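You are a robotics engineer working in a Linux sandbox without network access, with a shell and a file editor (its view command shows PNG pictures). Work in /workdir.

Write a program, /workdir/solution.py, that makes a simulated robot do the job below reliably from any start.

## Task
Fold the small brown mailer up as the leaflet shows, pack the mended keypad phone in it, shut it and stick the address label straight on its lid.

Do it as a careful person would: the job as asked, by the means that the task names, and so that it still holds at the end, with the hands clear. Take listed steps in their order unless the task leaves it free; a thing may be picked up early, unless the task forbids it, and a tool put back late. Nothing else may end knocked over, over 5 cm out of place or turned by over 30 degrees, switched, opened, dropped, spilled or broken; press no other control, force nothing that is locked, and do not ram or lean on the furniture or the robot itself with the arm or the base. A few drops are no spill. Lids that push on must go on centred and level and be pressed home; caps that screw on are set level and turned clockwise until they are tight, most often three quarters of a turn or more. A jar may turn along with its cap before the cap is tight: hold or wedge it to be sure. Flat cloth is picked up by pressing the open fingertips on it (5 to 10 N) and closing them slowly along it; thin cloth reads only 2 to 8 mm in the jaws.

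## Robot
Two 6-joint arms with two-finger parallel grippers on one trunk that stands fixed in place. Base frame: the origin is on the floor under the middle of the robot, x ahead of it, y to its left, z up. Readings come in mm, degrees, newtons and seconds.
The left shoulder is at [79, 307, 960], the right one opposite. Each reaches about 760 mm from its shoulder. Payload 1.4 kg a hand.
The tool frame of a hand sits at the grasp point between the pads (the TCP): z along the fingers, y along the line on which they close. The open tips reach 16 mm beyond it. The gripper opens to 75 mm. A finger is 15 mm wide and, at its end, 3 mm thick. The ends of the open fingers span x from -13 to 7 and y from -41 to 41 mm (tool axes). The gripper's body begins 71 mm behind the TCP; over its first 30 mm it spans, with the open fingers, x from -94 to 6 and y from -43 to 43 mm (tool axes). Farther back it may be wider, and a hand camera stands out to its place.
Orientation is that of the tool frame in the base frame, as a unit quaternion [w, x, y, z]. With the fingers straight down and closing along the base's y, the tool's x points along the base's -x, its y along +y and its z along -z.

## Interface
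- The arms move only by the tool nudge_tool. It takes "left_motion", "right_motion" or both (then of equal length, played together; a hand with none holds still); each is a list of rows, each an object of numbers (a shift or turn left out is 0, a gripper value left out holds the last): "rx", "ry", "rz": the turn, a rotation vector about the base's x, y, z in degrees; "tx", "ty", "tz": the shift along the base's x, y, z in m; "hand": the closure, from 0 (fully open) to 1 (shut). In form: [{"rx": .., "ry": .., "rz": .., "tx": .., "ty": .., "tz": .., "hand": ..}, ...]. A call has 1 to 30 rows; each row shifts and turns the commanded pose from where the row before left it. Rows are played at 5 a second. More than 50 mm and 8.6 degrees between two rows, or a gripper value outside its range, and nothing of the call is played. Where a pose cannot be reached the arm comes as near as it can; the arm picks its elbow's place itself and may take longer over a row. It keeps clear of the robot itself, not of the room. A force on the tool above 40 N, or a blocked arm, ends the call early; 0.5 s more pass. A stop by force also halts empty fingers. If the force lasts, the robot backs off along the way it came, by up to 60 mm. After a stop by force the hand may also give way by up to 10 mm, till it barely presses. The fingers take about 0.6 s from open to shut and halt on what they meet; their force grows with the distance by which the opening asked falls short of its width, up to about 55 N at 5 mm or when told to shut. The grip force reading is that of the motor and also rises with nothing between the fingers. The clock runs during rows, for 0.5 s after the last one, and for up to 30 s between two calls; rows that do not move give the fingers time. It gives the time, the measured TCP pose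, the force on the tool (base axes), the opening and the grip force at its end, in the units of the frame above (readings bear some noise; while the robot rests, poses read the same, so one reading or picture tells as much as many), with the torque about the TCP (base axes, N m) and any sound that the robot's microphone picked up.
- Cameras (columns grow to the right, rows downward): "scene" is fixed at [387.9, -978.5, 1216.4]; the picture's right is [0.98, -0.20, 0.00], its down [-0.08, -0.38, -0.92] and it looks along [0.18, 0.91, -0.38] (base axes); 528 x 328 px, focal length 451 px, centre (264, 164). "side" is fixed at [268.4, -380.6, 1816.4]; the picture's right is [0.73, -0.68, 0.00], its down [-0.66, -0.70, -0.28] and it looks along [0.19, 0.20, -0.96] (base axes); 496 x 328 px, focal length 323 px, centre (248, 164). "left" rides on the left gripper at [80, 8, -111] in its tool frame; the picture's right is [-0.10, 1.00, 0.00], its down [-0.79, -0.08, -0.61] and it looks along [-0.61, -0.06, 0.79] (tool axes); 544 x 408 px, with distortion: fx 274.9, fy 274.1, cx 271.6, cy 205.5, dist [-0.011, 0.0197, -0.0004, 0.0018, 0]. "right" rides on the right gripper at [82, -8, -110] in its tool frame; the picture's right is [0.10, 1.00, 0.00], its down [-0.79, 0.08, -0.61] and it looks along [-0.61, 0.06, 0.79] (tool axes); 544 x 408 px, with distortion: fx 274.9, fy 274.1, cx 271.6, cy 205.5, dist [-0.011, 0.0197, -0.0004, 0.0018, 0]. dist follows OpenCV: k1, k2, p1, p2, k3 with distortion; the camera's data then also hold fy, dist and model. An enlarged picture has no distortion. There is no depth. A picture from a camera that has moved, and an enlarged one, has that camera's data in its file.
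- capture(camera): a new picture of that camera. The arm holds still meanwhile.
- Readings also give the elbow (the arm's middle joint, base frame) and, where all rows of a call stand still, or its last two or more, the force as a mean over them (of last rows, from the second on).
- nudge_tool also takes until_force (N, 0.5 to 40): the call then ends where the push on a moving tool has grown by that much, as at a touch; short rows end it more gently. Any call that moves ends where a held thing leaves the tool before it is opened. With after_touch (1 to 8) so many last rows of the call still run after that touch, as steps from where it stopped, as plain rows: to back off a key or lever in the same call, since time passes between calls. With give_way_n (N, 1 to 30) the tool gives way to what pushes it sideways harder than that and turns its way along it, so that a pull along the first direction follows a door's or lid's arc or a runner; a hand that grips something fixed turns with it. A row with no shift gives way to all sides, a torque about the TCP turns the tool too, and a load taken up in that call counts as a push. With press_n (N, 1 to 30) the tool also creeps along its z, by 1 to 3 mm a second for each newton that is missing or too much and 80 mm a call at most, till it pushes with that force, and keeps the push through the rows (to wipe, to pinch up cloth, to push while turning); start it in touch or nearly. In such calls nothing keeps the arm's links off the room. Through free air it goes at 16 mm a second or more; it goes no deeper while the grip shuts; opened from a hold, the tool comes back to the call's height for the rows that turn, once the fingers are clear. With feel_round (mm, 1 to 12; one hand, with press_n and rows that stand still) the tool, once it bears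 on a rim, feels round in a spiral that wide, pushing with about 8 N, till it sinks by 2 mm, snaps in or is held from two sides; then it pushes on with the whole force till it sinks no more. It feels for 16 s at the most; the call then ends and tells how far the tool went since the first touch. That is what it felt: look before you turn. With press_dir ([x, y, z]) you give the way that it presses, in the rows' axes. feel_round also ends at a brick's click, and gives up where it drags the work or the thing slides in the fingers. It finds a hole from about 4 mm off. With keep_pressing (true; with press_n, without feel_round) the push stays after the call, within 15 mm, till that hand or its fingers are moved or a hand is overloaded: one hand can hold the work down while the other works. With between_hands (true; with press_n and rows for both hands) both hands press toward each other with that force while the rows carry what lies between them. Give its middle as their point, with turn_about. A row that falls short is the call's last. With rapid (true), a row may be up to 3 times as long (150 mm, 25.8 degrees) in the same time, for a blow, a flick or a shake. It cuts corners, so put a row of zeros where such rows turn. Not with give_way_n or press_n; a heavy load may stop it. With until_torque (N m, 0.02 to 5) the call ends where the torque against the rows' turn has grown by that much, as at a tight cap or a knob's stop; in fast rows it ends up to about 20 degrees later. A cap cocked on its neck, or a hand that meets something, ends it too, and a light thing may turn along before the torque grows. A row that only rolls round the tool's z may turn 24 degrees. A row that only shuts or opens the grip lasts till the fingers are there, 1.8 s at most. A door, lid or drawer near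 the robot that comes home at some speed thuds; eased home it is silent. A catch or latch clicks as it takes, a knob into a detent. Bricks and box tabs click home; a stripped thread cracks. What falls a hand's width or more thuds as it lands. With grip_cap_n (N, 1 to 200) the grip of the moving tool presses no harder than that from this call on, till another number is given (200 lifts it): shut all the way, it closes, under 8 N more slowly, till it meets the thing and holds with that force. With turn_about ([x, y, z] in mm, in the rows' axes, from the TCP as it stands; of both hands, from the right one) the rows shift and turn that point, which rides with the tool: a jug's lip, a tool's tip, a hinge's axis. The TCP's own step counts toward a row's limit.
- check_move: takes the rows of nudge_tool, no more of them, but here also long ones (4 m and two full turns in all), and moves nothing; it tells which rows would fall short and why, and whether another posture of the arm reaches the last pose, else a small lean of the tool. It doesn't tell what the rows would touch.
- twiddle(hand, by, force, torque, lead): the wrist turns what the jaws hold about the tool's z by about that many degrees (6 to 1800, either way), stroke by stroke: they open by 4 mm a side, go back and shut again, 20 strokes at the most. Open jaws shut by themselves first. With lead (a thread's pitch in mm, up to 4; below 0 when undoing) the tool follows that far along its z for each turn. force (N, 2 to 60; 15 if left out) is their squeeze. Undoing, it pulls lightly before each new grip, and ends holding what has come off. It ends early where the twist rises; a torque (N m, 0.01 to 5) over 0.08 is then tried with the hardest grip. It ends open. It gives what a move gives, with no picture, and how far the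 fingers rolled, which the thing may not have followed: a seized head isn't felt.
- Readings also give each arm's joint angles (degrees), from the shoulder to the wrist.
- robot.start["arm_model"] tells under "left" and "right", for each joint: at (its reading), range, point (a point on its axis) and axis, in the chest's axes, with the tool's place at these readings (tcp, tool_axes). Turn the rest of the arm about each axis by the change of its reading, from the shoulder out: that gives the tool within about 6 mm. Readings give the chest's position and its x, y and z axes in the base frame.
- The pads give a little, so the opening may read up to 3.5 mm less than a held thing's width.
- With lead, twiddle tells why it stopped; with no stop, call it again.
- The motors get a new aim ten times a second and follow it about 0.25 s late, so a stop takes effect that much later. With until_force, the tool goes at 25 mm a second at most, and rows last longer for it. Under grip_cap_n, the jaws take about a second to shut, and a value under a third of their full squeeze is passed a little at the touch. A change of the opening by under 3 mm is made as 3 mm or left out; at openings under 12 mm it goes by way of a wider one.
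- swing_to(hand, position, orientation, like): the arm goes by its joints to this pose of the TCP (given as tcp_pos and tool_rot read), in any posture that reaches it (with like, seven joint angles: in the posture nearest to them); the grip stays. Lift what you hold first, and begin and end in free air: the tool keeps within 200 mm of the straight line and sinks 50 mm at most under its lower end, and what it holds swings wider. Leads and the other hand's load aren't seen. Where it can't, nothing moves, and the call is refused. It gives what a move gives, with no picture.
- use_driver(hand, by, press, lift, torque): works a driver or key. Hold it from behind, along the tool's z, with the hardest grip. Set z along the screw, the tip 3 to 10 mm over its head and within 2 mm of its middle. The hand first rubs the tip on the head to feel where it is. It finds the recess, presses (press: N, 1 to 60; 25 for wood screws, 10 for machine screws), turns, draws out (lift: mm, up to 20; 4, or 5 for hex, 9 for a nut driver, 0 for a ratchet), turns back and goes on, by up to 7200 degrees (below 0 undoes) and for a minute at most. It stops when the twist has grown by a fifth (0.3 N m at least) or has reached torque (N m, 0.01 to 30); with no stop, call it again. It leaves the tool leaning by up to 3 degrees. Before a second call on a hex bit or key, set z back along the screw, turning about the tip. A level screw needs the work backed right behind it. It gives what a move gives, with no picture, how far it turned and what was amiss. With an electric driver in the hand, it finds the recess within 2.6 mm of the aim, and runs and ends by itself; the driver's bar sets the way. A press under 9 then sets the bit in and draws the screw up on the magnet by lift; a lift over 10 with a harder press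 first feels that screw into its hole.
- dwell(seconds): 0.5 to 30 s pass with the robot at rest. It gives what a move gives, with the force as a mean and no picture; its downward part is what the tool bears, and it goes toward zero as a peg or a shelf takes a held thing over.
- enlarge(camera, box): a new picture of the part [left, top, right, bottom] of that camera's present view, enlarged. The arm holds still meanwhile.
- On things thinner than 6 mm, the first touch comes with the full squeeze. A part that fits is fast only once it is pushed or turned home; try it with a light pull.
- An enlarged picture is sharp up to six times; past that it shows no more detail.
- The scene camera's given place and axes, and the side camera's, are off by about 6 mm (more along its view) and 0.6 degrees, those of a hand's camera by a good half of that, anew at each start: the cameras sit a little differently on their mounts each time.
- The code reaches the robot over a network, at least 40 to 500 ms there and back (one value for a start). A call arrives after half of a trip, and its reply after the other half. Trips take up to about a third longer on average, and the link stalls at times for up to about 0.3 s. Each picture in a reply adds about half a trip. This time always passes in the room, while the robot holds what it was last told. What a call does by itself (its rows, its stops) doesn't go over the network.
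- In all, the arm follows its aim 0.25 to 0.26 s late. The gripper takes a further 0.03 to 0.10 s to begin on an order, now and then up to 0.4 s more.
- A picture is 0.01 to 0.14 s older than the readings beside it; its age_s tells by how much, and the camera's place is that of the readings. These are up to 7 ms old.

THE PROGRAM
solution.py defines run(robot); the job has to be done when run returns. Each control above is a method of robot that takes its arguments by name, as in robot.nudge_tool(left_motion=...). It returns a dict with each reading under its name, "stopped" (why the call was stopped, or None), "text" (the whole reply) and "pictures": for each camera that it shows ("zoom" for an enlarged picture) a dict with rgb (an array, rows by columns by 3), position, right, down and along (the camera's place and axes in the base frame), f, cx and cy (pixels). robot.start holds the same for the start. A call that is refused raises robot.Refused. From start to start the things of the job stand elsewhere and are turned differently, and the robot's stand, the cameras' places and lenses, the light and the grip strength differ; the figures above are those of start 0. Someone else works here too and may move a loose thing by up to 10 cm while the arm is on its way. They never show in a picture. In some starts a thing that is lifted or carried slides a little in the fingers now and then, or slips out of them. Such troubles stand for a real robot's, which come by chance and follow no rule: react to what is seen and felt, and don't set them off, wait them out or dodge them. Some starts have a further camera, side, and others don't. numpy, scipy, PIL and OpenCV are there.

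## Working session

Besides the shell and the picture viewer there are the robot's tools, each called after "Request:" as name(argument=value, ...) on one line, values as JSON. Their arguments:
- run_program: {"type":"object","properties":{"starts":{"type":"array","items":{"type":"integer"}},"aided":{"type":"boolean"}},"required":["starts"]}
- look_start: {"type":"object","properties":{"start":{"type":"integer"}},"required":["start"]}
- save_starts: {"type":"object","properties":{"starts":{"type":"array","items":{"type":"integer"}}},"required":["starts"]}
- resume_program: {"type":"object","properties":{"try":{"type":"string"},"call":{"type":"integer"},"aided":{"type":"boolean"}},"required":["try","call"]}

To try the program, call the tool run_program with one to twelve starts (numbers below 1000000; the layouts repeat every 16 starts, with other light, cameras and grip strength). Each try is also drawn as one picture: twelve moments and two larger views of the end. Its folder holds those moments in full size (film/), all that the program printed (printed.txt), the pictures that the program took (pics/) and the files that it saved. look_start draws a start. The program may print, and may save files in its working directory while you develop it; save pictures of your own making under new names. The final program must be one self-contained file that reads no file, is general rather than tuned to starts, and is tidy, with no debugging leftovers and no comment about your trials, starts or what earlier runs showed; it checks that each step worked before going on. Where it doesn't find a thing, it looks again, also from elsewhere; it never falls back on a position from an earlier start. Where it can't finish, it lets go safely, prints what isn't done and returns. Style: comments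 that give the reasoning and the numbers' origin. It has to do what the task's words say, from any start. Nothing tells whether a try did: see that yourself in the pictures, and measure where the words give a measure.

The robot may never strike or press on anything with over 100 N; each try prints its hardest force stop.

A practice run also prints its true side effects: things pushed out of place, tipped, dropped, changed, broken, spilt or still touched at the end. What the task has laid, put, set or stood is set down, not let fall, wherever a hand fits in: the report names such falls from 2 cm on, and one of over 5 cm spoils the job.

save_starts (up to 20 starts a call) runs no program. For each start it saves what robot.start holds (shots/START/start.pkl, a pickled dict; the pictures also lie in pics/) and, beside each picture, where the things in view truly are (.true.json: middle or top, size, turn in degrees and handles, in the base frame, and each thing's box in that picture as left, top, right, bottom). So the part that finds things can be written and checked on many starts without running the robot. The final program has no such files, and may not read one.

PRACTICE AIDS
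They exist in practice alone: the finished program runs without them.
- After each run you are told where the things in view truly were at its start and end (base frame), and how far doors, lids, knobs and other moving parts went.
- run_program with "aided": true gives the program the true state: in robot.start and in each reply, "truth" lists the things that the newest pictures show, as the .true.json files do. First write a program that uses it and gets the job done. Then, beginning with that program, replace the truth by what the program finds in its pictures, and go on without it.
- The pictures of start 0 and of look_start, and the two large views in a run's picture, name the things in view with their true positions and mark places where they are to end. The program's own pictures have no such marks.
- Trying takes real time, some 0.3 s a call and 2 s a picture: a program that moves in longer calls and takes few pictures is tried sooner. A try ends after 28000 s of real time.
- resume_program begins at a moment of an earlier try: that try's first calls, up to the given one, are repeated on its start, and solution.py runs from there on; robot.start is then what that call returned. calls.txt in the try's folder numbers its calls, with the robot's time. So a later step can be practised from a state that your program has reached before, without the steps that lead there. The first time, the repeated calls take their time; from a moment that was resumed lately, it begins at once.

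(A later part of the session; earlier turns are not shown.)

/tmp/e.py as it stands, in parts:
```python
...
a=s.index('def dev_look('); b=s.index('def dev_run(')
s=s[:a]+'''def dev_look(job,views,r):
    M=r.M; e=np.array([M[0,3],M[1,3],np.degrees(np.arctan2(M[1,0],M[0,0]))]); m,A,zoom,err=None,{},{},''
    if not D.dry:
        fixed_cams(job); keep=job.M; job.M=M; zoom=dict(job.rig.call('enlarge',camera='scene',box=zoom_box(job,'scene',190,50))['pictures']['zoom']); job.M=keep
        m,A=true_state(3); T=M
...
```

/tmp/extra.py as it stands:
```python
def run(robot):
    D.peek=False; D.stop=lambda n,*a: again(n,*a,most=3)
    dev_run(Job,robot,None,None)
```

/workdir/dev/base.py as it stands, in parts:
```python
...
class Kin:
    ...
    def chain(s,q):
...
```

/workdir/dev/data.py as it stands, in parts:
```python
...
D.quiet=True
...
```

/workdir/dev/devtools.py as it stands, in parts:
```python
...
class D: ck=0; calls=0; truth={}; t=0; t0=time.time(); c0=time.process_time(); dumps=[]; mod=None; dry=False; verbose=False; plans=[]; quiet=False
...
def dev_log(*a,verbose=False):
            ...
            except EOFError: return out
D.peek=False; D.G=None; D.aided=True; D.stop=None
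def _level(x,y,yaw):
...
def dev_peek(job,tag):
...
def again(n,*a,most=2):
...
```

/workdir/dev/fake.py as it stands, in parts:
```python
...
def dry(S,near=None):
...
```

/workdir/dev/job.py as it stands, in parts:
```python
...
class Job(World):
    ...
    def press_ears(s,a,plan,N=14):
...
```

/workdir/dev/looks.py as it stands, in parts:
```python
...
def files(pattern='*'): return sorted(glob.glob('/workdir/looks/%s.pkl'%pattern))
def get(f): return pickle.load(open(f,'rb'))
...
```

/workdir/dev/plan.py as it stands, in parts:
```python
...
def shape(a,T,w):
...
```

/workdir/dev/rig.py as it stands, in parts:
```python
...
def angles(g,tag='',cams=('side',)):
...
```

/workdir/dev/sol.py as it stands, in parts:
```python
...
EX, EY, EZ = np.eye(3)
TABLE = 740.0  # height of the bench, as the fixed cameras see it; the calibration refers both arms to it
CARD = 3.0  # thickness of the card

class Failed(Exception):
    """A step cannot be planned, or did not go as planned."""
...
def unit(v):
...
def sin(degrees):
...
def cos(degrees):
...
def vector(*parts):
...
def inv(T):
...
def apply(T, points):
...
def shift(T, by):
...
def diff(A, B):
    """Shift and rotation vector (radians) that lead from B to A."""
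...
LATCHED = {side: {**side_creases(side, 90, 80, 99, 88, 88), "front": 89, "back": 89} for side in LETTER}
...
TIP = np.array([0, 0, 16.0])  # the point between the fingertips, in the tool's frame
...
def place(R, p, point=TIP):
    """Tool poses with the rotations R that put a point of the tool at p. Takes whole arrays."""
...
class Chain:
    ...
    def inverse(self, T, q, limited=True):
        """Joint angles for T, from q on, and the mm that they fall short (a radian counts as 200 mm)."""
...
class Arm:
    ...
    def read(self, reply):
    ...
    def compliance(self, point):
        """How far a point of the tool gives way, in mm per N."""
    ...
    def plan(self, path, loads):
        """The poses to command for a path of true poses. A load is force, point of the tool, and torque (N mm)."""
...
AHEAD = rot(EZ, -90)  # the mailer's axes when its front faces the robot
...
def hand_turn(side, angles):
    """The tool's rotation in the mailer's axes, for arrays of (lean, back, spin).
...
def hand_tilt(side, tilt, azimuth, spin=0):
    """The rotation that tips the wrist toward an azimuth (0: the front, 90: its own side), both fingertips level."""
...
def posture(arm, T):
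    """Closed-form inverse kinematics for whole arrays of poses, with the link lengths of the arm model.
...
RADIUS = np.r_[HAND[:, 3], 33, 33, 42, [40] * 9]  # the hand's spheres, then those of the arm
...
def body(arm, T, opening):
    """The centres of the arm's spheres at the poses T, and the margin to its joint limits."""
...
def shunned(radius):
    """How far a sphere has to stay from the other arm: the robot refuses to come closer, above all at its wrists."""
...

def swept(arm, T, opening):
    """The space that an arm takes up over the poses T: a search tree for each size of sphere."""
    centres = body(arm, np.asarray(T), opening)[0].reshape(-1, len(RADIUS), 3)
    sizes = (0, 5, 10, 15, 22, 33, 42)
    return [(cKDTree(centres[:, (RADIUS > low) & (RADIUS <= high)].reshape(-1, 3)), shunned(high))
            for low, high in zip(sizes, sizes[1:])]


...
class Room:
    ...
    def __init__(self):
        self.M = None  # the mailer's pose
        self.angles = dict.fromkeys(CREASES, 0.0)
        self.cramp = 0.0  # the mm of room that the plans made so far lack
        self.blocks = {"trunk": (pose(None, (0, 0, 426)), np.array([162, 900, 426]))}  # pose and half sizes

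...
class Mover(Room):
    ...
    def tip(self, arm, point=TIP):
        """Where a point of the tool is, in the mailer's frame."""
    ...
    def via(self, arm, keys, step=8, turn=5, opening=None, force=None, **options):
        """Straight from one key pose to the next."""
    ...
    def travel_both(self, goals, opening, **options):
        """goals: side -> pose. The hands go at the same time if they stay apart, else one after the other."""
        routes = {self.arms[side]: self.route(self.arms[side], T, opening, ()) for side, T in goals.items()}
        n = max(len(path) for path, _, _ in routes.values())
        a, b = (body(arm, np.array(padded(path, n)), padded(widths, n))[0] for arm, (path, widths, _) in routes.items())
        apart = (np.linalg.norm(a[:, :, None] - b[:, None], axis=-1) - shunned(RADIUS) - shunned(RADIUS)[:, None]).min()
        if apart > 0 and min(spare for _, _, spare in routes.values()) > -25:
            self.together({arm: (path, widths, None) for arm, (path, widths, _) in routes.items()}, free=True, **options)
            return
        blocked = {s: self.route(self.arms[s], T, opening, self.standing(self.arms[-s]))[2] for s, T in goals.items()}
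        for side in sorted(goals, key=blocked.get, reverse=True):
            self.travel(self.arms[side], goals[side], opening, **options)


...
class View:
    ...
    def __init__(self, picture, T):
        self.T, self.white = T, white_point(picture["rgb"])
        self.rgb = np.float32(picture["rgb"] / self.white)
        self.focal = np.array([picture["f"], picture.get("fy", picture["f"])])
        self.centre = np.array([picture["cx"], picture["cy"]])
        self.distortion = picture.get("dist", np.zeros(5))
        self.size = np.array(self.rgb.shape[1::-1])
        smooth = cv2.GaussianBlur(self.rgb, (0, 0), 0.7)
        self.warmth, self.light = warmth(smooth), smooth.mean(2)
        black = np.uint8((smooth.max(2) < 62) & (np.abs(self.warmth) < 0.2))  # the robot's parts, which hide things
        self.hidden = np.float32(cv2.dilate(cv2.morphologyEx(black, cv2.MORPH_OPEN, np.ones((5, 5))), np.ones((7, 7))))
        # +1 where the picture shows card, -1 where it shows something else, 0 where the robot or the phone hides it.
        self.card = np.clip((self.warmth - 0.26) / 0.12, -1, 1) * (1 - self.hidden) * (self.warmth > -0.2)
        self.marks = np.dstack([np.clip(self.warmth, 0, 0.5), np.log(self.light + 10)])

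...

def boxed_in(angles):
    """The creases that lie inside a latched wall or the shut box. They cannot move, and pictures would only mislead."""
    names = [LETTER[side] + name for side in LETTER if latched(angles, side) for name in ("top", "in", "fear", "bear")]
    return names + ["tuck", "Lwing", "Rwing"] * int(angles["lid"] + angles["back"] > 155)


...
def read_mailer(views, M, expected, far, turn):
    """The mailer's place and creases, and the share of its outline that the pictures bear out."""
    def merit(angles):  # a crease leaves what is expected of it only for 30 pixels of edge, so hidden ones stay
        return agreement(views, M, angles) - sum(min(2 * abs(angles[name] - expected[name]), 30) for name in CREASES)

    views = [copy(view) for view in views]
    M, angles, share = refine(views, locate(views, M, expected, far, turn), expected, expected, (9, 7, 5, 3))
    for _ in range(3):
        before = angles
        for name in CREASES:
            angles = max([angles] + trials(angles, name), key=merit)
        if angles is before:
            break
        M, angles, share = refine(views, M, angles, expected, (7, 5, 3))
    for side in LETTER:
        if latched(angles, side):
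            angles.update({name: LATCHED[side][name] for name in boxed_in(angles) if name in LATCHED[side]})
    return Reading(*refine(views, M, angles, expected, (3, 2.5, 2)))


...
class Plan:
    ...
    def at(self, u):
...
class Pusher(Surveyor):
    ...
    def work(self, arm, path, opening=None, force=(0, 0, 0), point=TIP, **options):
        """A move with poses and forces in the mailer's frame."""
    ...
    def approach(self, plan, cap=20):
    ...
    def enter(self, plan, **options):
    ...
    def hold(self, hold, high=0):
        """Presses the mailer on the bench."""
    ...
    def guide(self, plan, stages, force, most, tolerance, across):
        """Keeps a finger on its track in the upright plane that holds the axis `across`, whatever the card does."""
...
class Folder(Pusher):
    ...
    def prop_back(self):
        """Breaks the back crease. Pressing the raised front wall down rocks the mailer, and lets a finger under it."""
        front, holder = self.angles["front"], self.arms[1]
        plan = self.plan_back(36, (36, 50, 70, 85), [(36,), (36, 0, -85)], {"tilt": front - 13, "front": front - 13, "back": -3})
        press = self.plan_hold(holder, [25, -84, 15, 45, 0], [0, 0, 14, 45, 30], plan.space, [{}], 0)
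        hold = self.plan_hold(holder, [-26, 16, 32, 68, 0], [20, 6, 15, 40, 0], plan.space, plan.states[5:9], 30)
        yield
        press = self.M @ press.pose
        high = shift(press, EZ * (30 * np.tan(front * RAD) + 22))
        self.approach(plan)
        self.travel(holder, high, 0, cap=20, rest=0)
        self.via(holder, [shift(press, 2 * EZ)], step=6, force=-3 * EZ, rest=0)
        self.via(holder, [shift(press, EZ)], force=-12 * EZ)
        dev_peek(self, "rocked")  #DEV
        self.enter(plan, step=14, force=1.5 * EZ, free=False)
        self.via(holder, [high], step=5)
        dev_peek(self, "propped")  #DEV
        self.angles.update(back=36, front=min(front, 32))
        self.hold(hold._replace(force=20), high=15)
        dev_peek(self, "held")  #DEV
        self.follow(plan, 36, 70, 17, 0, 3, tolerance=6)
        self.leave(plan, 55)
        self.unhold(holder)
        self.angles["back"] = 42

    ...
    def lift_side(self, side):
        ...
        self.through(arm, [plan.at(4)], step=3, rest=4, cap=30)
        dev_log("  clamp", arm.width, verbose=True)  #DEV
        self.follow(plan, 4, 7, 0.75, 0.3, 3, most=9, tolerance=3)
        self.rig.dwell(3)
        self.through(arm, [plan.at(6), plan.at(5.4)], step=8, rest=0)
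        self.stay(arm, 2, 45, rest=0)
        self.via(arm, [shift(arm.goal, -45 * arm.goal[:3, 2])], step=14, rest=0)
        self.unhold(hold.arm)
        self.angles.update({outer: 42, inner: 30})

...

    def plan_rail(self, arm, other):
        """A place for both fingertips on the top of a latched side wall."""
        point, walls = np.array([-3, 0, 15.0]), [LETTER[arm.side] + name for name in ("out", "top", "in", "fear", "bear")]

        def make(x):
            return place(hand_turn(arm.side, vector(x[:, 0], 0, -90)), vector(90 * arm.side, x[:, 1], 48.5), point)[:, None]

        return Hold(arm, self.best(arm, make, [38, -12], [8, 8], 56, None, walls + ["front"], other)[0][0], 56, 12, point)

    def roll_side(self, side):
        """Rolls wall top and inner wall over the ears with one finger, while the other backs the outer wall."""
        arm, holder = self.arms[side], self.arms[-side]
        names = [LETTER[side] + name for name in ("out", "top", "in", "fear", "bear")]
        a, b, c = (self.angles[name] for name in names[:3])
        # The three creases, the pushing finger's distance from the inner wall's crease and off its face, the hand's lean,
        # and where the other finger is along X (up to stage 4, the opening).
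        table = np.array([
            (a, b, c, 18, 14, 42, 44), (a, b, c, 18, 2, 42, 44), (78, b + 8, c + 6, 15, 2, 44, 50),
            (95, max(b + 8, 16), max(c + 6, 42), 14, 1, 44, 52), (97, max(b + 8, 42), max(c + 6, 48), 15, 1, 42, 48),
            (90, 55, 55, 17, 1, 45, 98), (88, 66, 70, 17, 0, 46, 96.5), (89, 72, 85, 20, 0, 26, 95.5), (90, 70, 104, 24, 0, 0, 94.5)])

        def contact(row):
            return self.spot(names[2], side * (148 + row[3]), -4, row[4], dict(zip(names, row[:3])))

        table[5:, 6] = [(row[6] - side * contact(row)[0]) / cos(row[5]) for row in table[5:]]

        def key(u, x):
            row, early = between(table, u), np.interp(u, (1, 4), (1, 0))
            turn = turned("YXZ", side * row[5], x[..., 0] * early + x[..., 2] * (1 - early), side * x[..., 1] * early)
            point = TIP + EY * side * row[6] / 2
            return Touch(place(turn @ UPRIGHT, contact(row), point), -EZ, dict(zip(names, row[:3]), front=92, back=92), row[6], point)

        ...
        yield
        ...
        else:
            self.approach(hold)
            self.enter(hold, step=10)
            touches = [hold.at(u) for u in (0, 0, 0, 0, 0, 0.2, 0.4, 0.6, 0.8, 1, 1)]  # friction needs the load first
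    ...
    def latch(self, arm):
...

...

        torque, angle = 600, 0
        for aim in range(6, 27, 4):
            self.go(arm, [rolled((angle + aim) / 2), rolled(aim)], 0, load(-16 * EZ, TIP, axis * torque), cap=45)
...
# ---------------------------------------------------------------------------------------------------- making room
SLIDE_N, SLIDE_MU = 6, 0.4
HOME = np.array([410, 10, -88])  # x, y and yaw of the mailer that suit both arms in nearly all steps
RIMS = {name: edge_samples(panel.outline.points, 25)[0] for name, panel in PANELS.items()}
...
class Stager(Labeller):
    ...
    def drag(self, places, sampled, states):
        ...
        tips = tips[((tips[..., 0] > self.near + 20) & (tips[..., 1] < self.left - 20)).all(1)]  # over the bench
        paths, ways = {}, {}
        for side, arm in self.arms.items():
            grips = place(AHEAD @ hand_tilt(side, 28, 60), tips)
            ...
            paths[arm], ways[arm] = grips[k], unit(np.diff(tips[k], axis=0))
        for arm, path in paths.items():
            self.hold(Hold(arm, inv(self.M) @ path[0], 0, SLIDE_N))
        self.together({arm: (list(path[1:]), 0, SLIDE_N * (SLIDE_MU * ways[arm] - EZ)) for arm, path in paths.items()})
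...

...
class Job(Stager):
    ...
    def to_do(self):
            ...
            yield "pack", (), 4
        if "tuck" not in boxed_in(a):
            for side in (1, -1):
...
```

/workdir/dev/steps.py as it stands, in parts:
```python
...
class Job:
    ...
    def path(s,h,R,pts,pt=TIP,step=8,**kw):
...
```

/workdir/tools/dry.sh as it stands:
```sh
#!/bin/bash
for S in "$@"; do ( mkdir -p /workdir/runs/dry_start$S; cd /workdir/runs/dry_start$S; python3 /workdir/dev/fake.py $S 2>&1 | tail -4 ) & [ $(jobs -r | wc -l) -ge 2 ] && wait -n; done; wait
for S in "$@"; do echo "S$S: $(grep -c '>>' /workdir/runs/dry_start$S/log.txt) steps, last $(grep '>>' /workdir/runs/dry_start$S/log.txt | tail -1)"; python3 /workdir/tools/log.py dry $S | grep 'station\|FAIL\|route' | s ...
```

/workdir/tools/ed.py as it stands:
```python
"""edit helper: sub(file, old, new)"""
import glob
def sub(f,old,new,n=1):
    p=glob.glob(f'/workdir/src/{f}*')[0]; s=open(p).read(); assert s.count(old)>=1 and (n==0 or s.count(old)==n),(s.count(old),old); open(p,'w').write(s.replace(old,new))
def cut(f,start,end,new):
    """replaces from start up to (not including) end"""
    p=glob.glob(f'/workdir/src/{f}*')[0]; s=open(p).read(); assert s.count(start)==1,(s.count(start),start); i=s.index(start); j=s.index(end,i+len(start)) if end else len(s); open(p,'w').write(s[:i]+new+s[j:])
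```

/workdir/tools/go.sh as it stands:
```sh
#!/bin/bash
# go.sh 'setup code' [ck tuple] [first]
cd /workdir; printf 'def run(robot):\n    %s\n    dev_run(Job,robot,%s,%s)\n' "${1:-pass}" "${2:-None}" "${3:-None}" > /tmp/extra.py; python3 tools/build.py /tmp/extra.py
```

View /workdir/view/a.png

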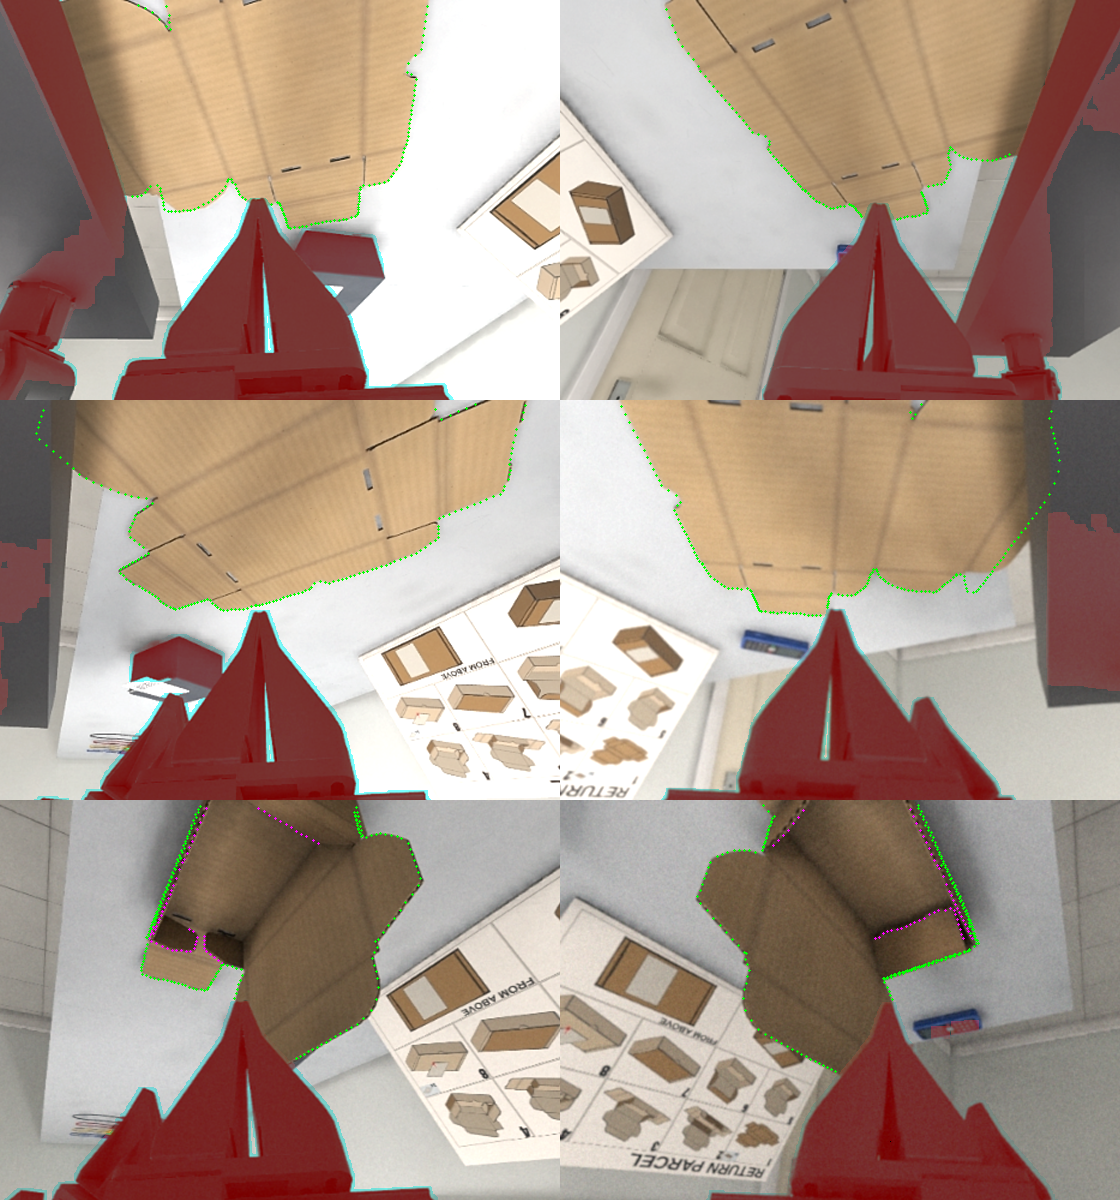

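```bash
cd /workdir; cat > tools/rolls.py <<'E'
import glob,re,sys
for d in sorted(sum((glob.glob('/workdir/runs/%s_start*'%r) for r in sys.argv[1:]),[])):
    try: T=open(d+'/verbose.txt').read()
    except: continue
    parts=T.split('>> ')
    for prev,p in zip(parts,parts[1:]):
        if not p.startswith('roll_side'): continue
        g=lambda r,t=p: (re.findall(r,t) or [''])[-1]
        st=lambda t,ks: ' '.join(g(r'\b%s=(-?\d+(?:\(-?\d+!\))?)'%k,g(r'\[#.*',t)) or '0' for k in ks)
        s='L' if p.startswith('roll_side -1') else 'R'
        if 'squeezed' not in p: continue
        print(d[14:].replace('_start','_'),s,'fb',st(prev,['front','back']),'oti',st(prev,[s+'out',s+'top',s+'in']),'| lag',re.sub(r' +',' ',g(r'press lag (.*)'))[:22],'| g6',g(r'6\.0:(.*)'),'| sq',re.sub(r' +',' ',g(r'squeezed ([\d.]+ .*)')),'| roll',g(r'roll (\d+) '),g(r'roll \d+ [-\d.]+ \d+ ([\d.]+)'),'CLICK' if 'click' in p else '=> '+st(p,[s+'out',s+'top',s+'in','front','back']))
E
python3 tools/rolls.py 076 077 078
```

```text
076_0 L fb 76 87 oti 40 0 23 | lag [-1.1 2.6 6.5] -0.7552 | g6 F4,-5 e-2,-9 w-0 | 6.0:F5,-6 e-1,-8 w-0 | 6.0:F5,-6 e-1,-8 w-0 | sq 8.6 [-86.7 -0.9 23.1] | roll 10 12.0 CLICK
076_11 L fb 79 82 oti 42 0 26 | lag [-2.5 2.1 6.6] -1.1467 | g6 F5,-5 e-1,-4 w-1 | sq 8.2 [-90.2 7.7 19.7] | roll 38 28.7 => 66 0 117 84 89
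076_4 L fb 81 77 oti 42 0 19 | lag [-3.1 1.8 7.9] 1.31662 | g6 F4,-6 e-2,-7 w-0 | 6.0:F4,-6 e-2,-7 w-1 | 6.0:F4,-6 e-2,-7 w-1 | sq 8.6 [-88. 5.5 23.8] | roll 10 11.9 CLICK
076_4 R fb 88 89 oti 42 0 29 | lag  | g6 F-4,-5 e-1,-8 w-0 | 6.0:F-4,-6 e-1,-5 w-0 | 6.0:F-5,-6 e-0,-5 w-0 | sq 8.9 [90.5 5.2 21.4] | roll 18 16.2 CLICK
076_6 L fb 66 80 oti 40 0 28 | lag [-2.3 3.4 7.5] 0.70266 | g6 F2,-4 e1,-7 w1 | 6.0:F3,-5 e0,-7 w1 | 6.0:F4,-6 e1,-7 w1 | sq 8.1 [-87.5 0.3 21.9] | roll 18 15.9 CLICK
076_6 R fb 88 89 oti 42 0 24 | lag  | g6 F-4,-4 e1,-8 w-1 | 6.0:F-4,-5 e1,-8 w-1 | 6.0:F-5,-6 e1,-8 w-1 | sq 8.6 [89.3 1.6 24.1] | roll 18 15.1 CLICK
077_17 L fb 76 71 oti 41 0 26 | lag [-0.9 -0.1 2.8] -1.721 | g6 F3,-5 e-1,-2 w-0 | sq 8.3 [-88.7 3.2 20.9] | roll 26 20.0 CLICK
077_17 R fb 88 89 oti 42 0 25 | lag  | g6 F-2,-4 e1,-10 w-2 | 6.0:F-3,-5 e1,-7 w-2 | 6.0:F-3,-6 e1,-2 w-2 | sq 9.4 [87.8 3.6 21.6] | roll 26 19.3 CLICK
077_21 L fb 76 71 oti 42 0 23 | lag [-2.3 3.1 9.2] 1.09943 | g6 F5,-6 e1,-4 w1 | sq 8.3 [-88.8 4.3 22.7] | roll 26 19.8 CLICK
077_21 R fb 88 89 oti 42 0 22 | lag  | g6 F-4,-5 e0,-11 w1 | 6.0:F-5,-6 e1,-10 w0 | 6.0:F-5,-6 e1,-8 w0 | sq 16.0 [85.6 4.4 21.4] | roll 14 14.1 CLICK
077_24 L fb 79 71 oti 42 0 24 | lag [-4.2 -1.6 7.9] -1.036 | g6 F3,-5 e-1,-6 w-1 | 6.0:F4,-6 e-1,-7 w-1 | 6.0:F4,-6 e-0,-6 w-1 | sq 8.1 [-89.1 5.6 21.4] | roll 26 20.0 CLICK
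077_24 R fb 88 89 oti 42 0 20 | lag  | g6 F-4,-6 e-1,-7 w-1 | 6.0:F-4,-6 e-1,-7 w-1 | 6.0:F-4,-6 e-1,-7 w-1 | sq 18.1 [86.3 8.4 23.2] | roll 10 13.0 CLICK
077_27 L fb 75 71 oti 41 0 22 | lag [-4.4 -4.6 5.6] 0.6006 | g6 F3,-4 e-1,-10 w-0 | 6.0:F3,-5 e-1,-10 w-0 | 6.0:F4,-6 e-1,-4 w-0 | sq 8.8 [-88.7 2.7 22.8] | roll 10 12.0 CLICK
077_27 R fb 88 89 oti 42 0 24 | lag  | g6 F-3,-4 e1,-10 w-0 | 6.0:F-4,-5 e2,-9 w-0 | 6.0:F-5,-6 e2,-9 w-0 | sq 14.9 [85.7 3.7 27. ] | roll 22 14.9 CLICK
077_31 L fb 81 71 oti 39 0 28 | lag [-3.5 0.4 7.1] -0.3059 | g6 F3,-5 e-0,-2 w1 | sq 8.1 [-89.3 1.1 21.5] | roll 14 14.4 CLICK
077_31 R fb 88 89 oti 42 0 21 | lag  | g6 F-3,-4 e-0,-8 w1 | 6.0:F-4,-5 e1,-9 w0 | 6.0:F-5,-6 e1,-9 w0 | sq 15.9 [85.7 4.4 29.2] | roll 26 22.6 => 60 58 39 88 92
077_31 R fb 89 92 oti 60 58 39 | lag  | g6 F-2,-2 e1,-1 w12 | sq 8.5 [ 91.7 -16.3 12.5] | roll 10 11.0 CLICK
078_26 L fb 81 65 oti 38 0 29 | lag [-2.1 0.5 6.8] 0.34198 | g6 F3,-5 e-1,-3 w-1 | sq 8.4 [-88.7 3.5 21.2] | roll 18 17.1 CLICK
078_26 R fb 87 89 oti 35 0 30(23!) | lag  | g6 F-4,-5 e0,-10 w0 | 6.0:F-5,-5 e0,-9 w-0 | 6.0:F-5,-5 e0,-9 w-0 | sq 14.8 [86.8 7.2 28.1] | roll 22 15.2 CLICK
078_28 L fb 76 64 oti 44 0 30(18!) | lag [-0.3 5.6 7.5] 0.52641 | g6 F3,-3 e3,-3 w4 | sq 16.6 [-84.4 0.1 24.3] | roll 26 19.0 => 93 38(62!) 104(81!) 81 90
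078_28 L fb 81 90 oti 93 38(62!) 104(81!) | lag [0.6 0.7 5.8] -0.51356 | g6 F0,-3 e3,-2 w7 | sq 27.8 [-83.5 0.9 40.6] | roll 26 19.0 => 51 36 76(82!) 80 72
078_28 L fb 80 72 oti 51 36 76(82!) | lag [-0.5 4.3 4.9] -1.2949 | g6 F1,0 e4,3 w11 | sq 45.2 [-84.6 5. 21.5] | roll 26 28.3 => 51 10(18!) 76(66!) 80 71
078_30 L fb 76 66 oti 42 0 27(21!) | lag [-2. 0.2 8.1] -0.71696 | g6 F4,-5 e3,-1 w-0 | sq 15.5 [-88.9 3.2 26.7] | roll 14 12.6 CLICK
078_30 R fb 87 87 oti 40 -5(1!) 27(20!) | lag  | g6 F-3,-4 e1,-10 w-1 | 6.0:F-4,-5 e1,-10 w-1 | 6.0:F-4,-6 e1,-8 w-1 | sq 18.2 [85. 6.5 21.8] | roll 10 13.0 CLICK
```

```bash
cd /workdir; cat > tools/z.py <<'E'
"""z.py look-name...: scene zoom and the two hand views of cached looks"""
import sys; sys.path.insert(0,'/workdir/dev')
from looks import *; import cv2
rows=[]
for n in sys.argv[1:]:
    l=get(files(n)[0]); z=l['zoom']['rgb']; h,w=z.shape[:2]; z=z[int(h*.12):int(h*.88),int(w*.2):int(w*.8)]
    ims=[z]+[p['rgb'][:230,150:400] for p in l['pics']]
    rows.append(np.hstack([cv2.resize(np.uint8(np.clip(i*(200/np.percentile(i,90)),0,255)),(400,368),interpolation=cv2.INTER_CUBIC) for i in ims]))
    print(n,{k:round(l['A'][k]) for k in l['seen'] if k in l['A'] and abs(l['A'][k])>3})
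cv2.imwrite('/workdir/view/a.png',np.vstack(rows)[...,::-1])
E
python3 tools/z.py 078_start28_0329 078_start28_0365 078_start28_0401
```

```text
078_start28_0329 {'Rfear': 85, 'Rbear': 84, 'front': 74, 'Lfear': 86, 'Lout': 41, 'Lin': 18, 'Lbear': 84}
078_start28_0365 {'Rfear': 84, 'Rbear': 84, 'front': 82, 'Lwing': 4, 'Lfear': 90, 'Lout': 90, 'Ltop': 62, 'Lin': 81, 'Lbear': 90}
078_start28_0401 {'Rfear': 80, 'Rbear': 81, 'front': 81, 'Lwing': 5, 'Lfear': 86, 'Lout': 52, 'Ltop': 32, 'Lin': 82, 'Lbear': 84}
```

View /workdir/view/a.png

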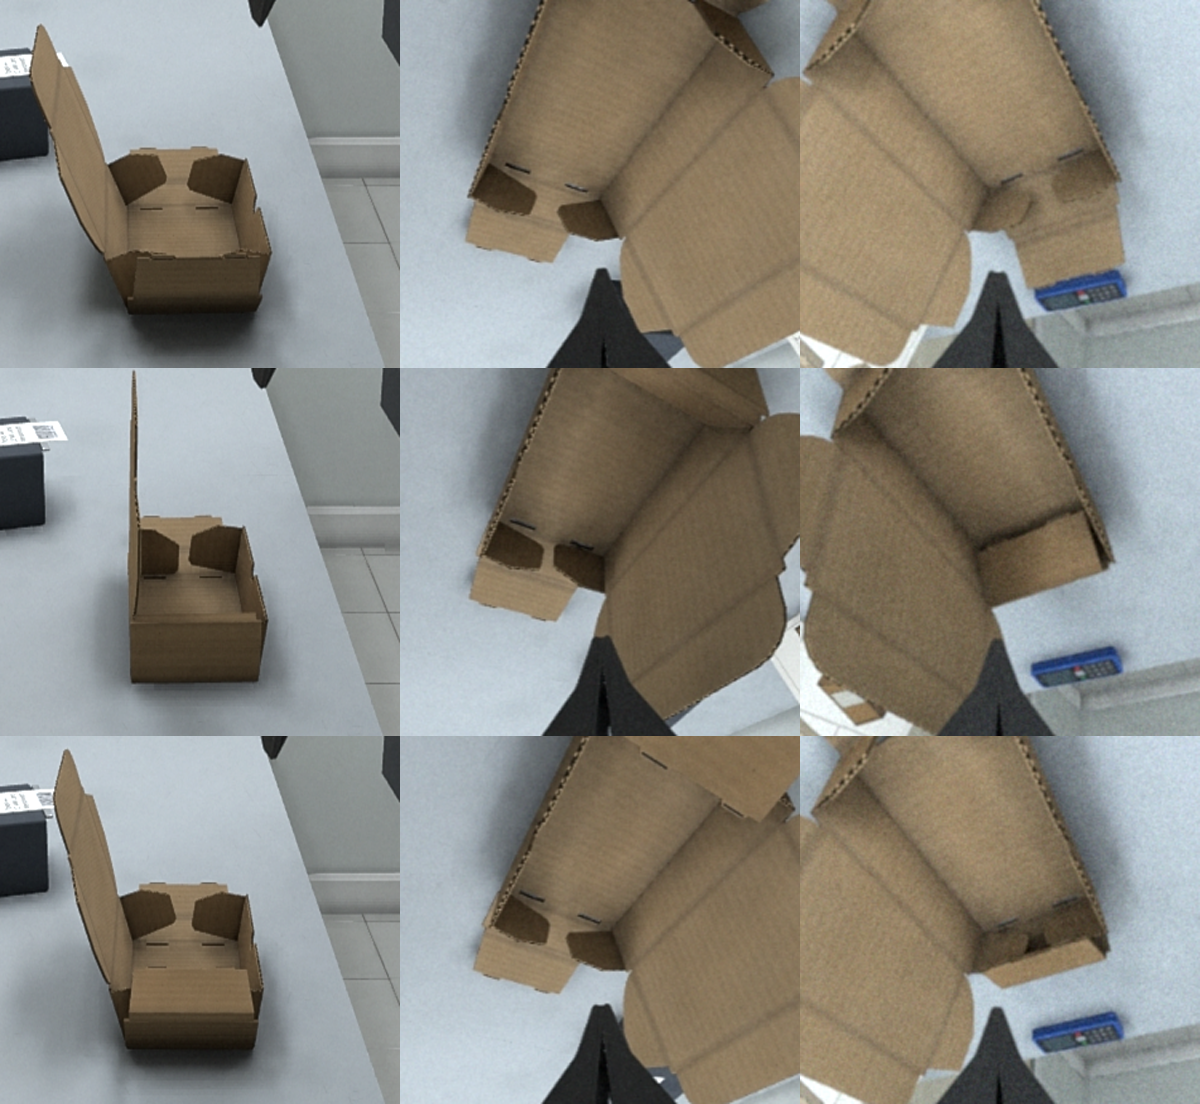

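```bash
cd /workdir; cat > /tmp/q.py <<'E'
import sys; sys.path.insert(0,'/workdir/dev')
from fake import *
j=dry(1); a=j.arms[-1]
for name,R in [('tilt28/60',hand_tilt(-1,28,60)),('tilt15/90',hand_tilt(-1,15,90)),('15,0,15',hand_turn(-1,(15,0,15))),('15,-12,15',hand_turn(-1,(15,-12,15))),('20,-20,30',hand_turn(-1,(20,-20,30))),('30,-15,40',hand_turn(-1,(30,-15,40)))]:
    out=[]
    for p in [(300,100,743),(420,60,743),(420,180,743),(540,120,743)]:
        T=place(AHEAD@R,p); q,short=a.chain.inverse(T,a.chain.home); a.q=q; C=a.compliance(TIP)
        out.append('zz%.1f r(%+.1f,%+.1f) m%d'%(C[2,2],C[2,0]/C[2,2],C[2,1]/C[2,2],posture(a,T)[0]))
    print('%-10s'%name,' | '.join(out))
E
python3 /tmp/q.py
```

```text
tilt28/60  zz2.3 r(+1.3,-1.2) m31 | zz3.6 r(+1.0,-0.7) m64 | zz2.7 r(+1.3,-0.5) m52 | zz4.6 r(+0.8,-0.4) m42
tilt15/90  zz1.5 r(+1.1,-1.0) m47 | zz2.8 r(+0.7,-0.5) m53 | zz2.2 r(+1.0,-0.4) m46 | zz4.0 r(+0.6,-0.2) m14
15,0,15    zz1.7 r(+0.4,-0.9) m51 | zz3.0 r(+0.3,-0.6) m46 | zz2.4 r(+0.3,-0.5) m51 | zz4.1 r(+0.2,-0.3) m0
15,-12,15  zz2.2 r(-0.4,-0.5) m53 | zz3.5 r(-0.1,-0.4) m23 | zz3.0 r(-0.3,-0.3) m32 | zz3.9 r(-0.1,-0.3) m-25
20,-20,30  zz2.7 r(-0.5,-0.4) m47 | zz4.0 r(-0.2,-0.3) m12 | zz3.6 r(-0.4,-0.3) m20 | zz4.1 r(-0.2,-0.3) m-38
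30,-15,40  zz2.4 r(-0.2,-0.7) m54 | zz3.8 r(-0.0,-0.5) m31 | zz3.3 r(-0.2,-0.4) m32 | zz4.3 r(-0.0,-0.4) m-21
```

```bash
cd /workdir; cat > /tmp/e.py <<'E'
import sys; sys.path.insert(0,'/workdir/tools')
from ed import *
cut('88','''        paths, ways = {}, {}
''','''        for arm, path in paths.items():
            self.hold(''','''        paths, ways, first = {}, {}, None
        for side, arm in self.arms.items():
            # A hand that points away from its shoulder digs in or lifts off as it slides, so that is the last choice.
            turns, costs = AHEAD @ hand_turn(side, DRAG_TURNS), (0, 15, 60)
            grips = place(turns[:, None, None], tips).reshape(-1, len(places), 4, 4)
            spare = self.spare(arm, grips[:, sampled], 0, states)
            outward = np.minimum((side * (middle - tips)[..., 1]).min(1), 130)
            for k in np.argsort(np.add.outer(costs, -outward).ravel() - 8 * np.minimum(spare, 3))[:200]:
                spheres = body(arm, grips[k, sampled], 0)[0]
                if spare[k] > -12 and (first is None or apart(first, spheres) > 0):
                    break
            else:
                raise Failed(f"no room for the {arm.name} hand to slide the mailer")
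            dev_log("  foothold", apply(inv(self.M), tips[k % len(tips), 0]), k // len(tips), round(spare[k]))  #DEV
            paths[arm], ways[arm], first = grips[k], unit(np.diff(tips[k % len(tips)], axis=0)), spheres
''')
sub('88','SLIDE_N, SLIDE_MU = 6, 0.4\n','SLIDE_N, SLIDE_MU = 8, 0.4\nDRAG_TURNS = [(15, -10, 15), (15, 0, 15), (24, 14, 55)]\n')
sub('40','''def swept(''','''def apart(a, b):
    """The room left between two arms, whose spheres are at a and b at the same moments."""
    return (np.linalg.norm(a[:, :, None] - b[:, None], axis=-1) - shunned(RADIUS) - shunned(RADIUS)[:, None]).min()


def swept(''')
sub('45','''        apart = (np.linalg.norm(a[:, :, None] - b[:, None], axis=-1) - shunned(RADIUS) - shunned(RADIUS)[:, None]).min()
        if apart > 0 and''','''        if apart(a, b) > 0 and''')
# trunk hides
sub('50','''        black = np.uint8((smooth.max(2) < 62) & (np.abs(self.warmth) < 0.2))  # the robot's parts, which hide things
''','''        # The robot hides things: with its black arms, and with its trunk, which overhangs the bench up to TRUNK.
        columns, rows = (np.stack(np.meshgrid(*map(np.arange, self.size)), -1) - self.centre).T.swapaxes(1, 2)
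        rays = vector(columns / self.focal[0], rows / self.focal[1], 1) @ T[:3, :3].T
        behind = rays[..., 0] * (T[2, 3] - TABLE) < np.minimum(rays[..., 2], 0) * (T[0, 3] - TRUNK - 8)
        black = np.uint8((smooth.max(2) < 62) & (np.abs(self.warmth) < 0.2) | behind)
''')
sub('10','CARD = 3.0','TRUNK = 162.0  # the x of the robot\'s front\nCARD = 3.0')
sub('40','np.array([162, 900, 426])','np.array([TRUNK, 900, 426])')
sub('60','''def boxed_in(angles):
    """The creases that lie inside a latched wall or the shut box. They cannot move, and pictures would only mislead."""
''','''def lid_down(angles):
    """Whether the tuck flap has reached the front wall."""
    return angles["lid"] + angles["back"] > 155


def boxed_in(angles):
    """The creases that cannot move, so that pictures could only mislead: on the bench, in a latched wall, under the lid."""
''')
sub('60','''    return names + ["tuck", "Lwing", "Rwing"] * int(angles["lid"] + angles["back"] > 170)''' if 0 else '''* int(angles["lid"] + angles["back"] > 155)''','''* int(lid_down(angles) or angles["back"] < 15) + ["lid"] * int(angles["back"] < 15)''')
sub('90','if "tuck" not in boxed_in(a):','if not lid_down(a):')
sub('60','''            angles.update({name: LATCHED[side][name] for name in boxed_in(angles) if name in LATCHED[side]})''','''            angles.update({name: LATCHED[side][name] for name in boxed_in(angles) if name in LATCHED[side]})''')
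sub('80','self.angles.update({outer: 42, inner: 30})','self.angles.update({outer: 42, inner: 23})')
# roll again
cut('80','''        # The three creases, the pushing finger's''','''        def contact(row):''','''        # The three creases, the pushing finger's distance from the inner wall's crease and off its face, the hand's lean,
        # and the opening or, from 90 on, where the other finger is along X.
        if b + c < 85:
            rise = [(a, b, c, 18, 14, 42, 44), (a, b, c, 18, 2, 42, 44), (78, b + 8, c + 6, 15, 2, 44, 50),
                    (95, max(b + 8, 16), max(c + 6, 42), 14, 1, 44, 52), (97, max(b + 8, 42), max(c + 6, 48), 15, 1, 42, 48)]
        else:  # sprung back from an earlier roll: pushed down now, the inner wall would jam on the ears
            rise = [(u, b, c, 18, off, 42, 96 + 28 * cos(u) / sin(u) + gap)
                    for u, off, gap in ((a, 24, 12), (a, 11, 4), (a / 2 + 45, 11, 0), (88, 11, 0), (90, 7, 0))]
        table = np.array(rise + [(90, 55, 55, 17, 1, 45, 98), (88, 66, 70, 17, 0, 46, 96.5), (89, 72, 85, 20, 0, 26, 95.5),
                                 (90, 70, 104, 24, 0, 0, 94.5)])

''')
sub('80','''        table[5:, 6] = [(row[6] - side * contact(row)[0]) / cos(row[5]) for row in table[5:]]
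''','''        table[:, 6] = [row[6] if row[6] < 90 else (row[6] - side * contact(row)[0]) / cos(row[5]) for row in table]
''')
cut('80','''            self.approach(hold)
''','''        dev_peek(self, "held")  #DEV
        self.enter(plan, step=10)
        self.guide(''','''            self.press_ears(hold)
''')
sub('80','''    def plan_rail(''','''    def press_ears(self, plan):
        """The ears' edges slope, so a hand that ends up off their middle brings only one wall upright, and tries again."""
        arm, aside = plan.arm, 0
        touches = [plan.at(u) for u in (0, 0, 0, 0, 0, 0.2, 0.4, 0.6, 0.8, 1, 1)]  # friction needs the load first
        poses, openings, point = np.array([t.pose for t in touches]), [t.opening for t in touches], touches[0].point
        self.approach(plan)
        self.enter(plan, step=10)
        for last in (False, False, True):
            self.work(arm, shift(poses, EY * (aside + D.bias)), openings, -EZ * np.minimum(14, 3 * np.arange(len(poses)))[:, None], point)
            astray = (self.tip(arm, point) - apply(poses[-1], point))[1]
            dev_log("  press lag", self.tip(arm, point) - apply(poses[-1], point), arm.width - openings[-1], verbose=True)  #DEV
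            dev_peek(self, "pressed")  #DEV
            if abs(astray - D.bias) < 2.5 or last:
                return
            aside -= 0.8 * (astray - D.bias)
            self.via(arm, [shift(arm.goal, 20 * EZ), self.M @ shift(poses[0], EY * aside + 25 * EZ)], opening=[openings[-1], openings[0]], rest=0)
            self.via(arm, [self.M @ shift(poses[0], EY * aside + 10 * EZ)], free=True)

    def plan_rail(''')
sub('80','''        torque, angle = 600, 0
        for aim in range(6, 27, 4):''','''        torque, angle = 600, 0
        for aim in range(6, 27 if not D.spoil else 7, 4):''')
s=open('/workdir/dev/devtools.py').read().replace('D.peek=False;','D.peek=False; D.bias=0; D.spoil=False;'); open('/workdir/dev/devtools.py','w').write(s)
E
python3 /tmp/e.py; python3 tools/build.py only; H=1 python3 dev/trk_show.py 078_start19_0048 078_start23_0060; N=4 tools/dry.sh 3 5; grep -h foothold runs/dry_start[35]/log.txt
```

```text
2535 lines
078_start19_0048 1.0 
078_start23_0060 0.99 
Done.
Done.
S3: 28 steps, last >> stick_label @0
pinch Lin: station [346 -104 108] inf -> ((7.9), ([370, 40, -85])) 14; move phone [224 190 -90]; phone lies [0 0 0]; (346 -104 108.) 
pinch Lin: station [346 -104 108] inf -> ((7.9), ([370, 40, -85])) 14; way 14; (373 -5 -173.) 
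pinch Lin: station [373.3 -5.1 -173.1] inf -> ((7.9), ([370, 40, -85])) 14; way 14; (366 37 -95.) 
raise_back: station [366 37.3 -94.8] 11.0 -> (0.0, ([410, 10, -88])) 1; way 37; (410 10 -88.) 
S5: 26 steps, last >> stick_label @0
pinch Lin: station [496 -34 -54] inf -> (0.0, ([410, 10, -88])) 1; move phone [321 250 60]; phone lies [0 0 0]; (496 -34 -54.) 
pinch Lin: station [496 -34 -54] inf -> (0.0, ([410, 10, -88])) 1; no place for the phone -4 0; way 20; (410 10 -88.) 
  foothold [ 60. -90.   0.] 0 9
  foothold [-40.  70.   0.] 0 21
  foothold [-120.  -70.    0.] 1 21
  foothold [100. 150.   0.] 1 4
  foothold [-120.   10.    0.] 0 14
  foothold [120.  10.   0.] 0 7
  foothold [-180.   10.    0.] 0 21
  foothold [120. -70.   0.] 1 19
```

```bash
cd /workdir; cat >> dev/devtools.py <<'E'
def sabotage(n,*a):
    if not hasattr(D,'mode'):
        M=D.job.M; y=np.degrees(np.arctan2(M[1,0],M[0,0])); D.mode='spoil' if y>90 else 'bias' if y>0 else 'none' if y<-170 else 'spoil'
    first=n=='roll_side' and D.job.tries[n,a]==0
    D.spoil=first and D.mode=='spoil'; D.bias=7*(first and D.mode=='bias'); D.peek=n=='roll_side'
    return n!='pinch' and D.job.tries[n,a]>=4 or D.job.slides[n,a]>=6
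E
tools/go.sh 'D.stop=sabotage'
```

```text
2540 lines
```

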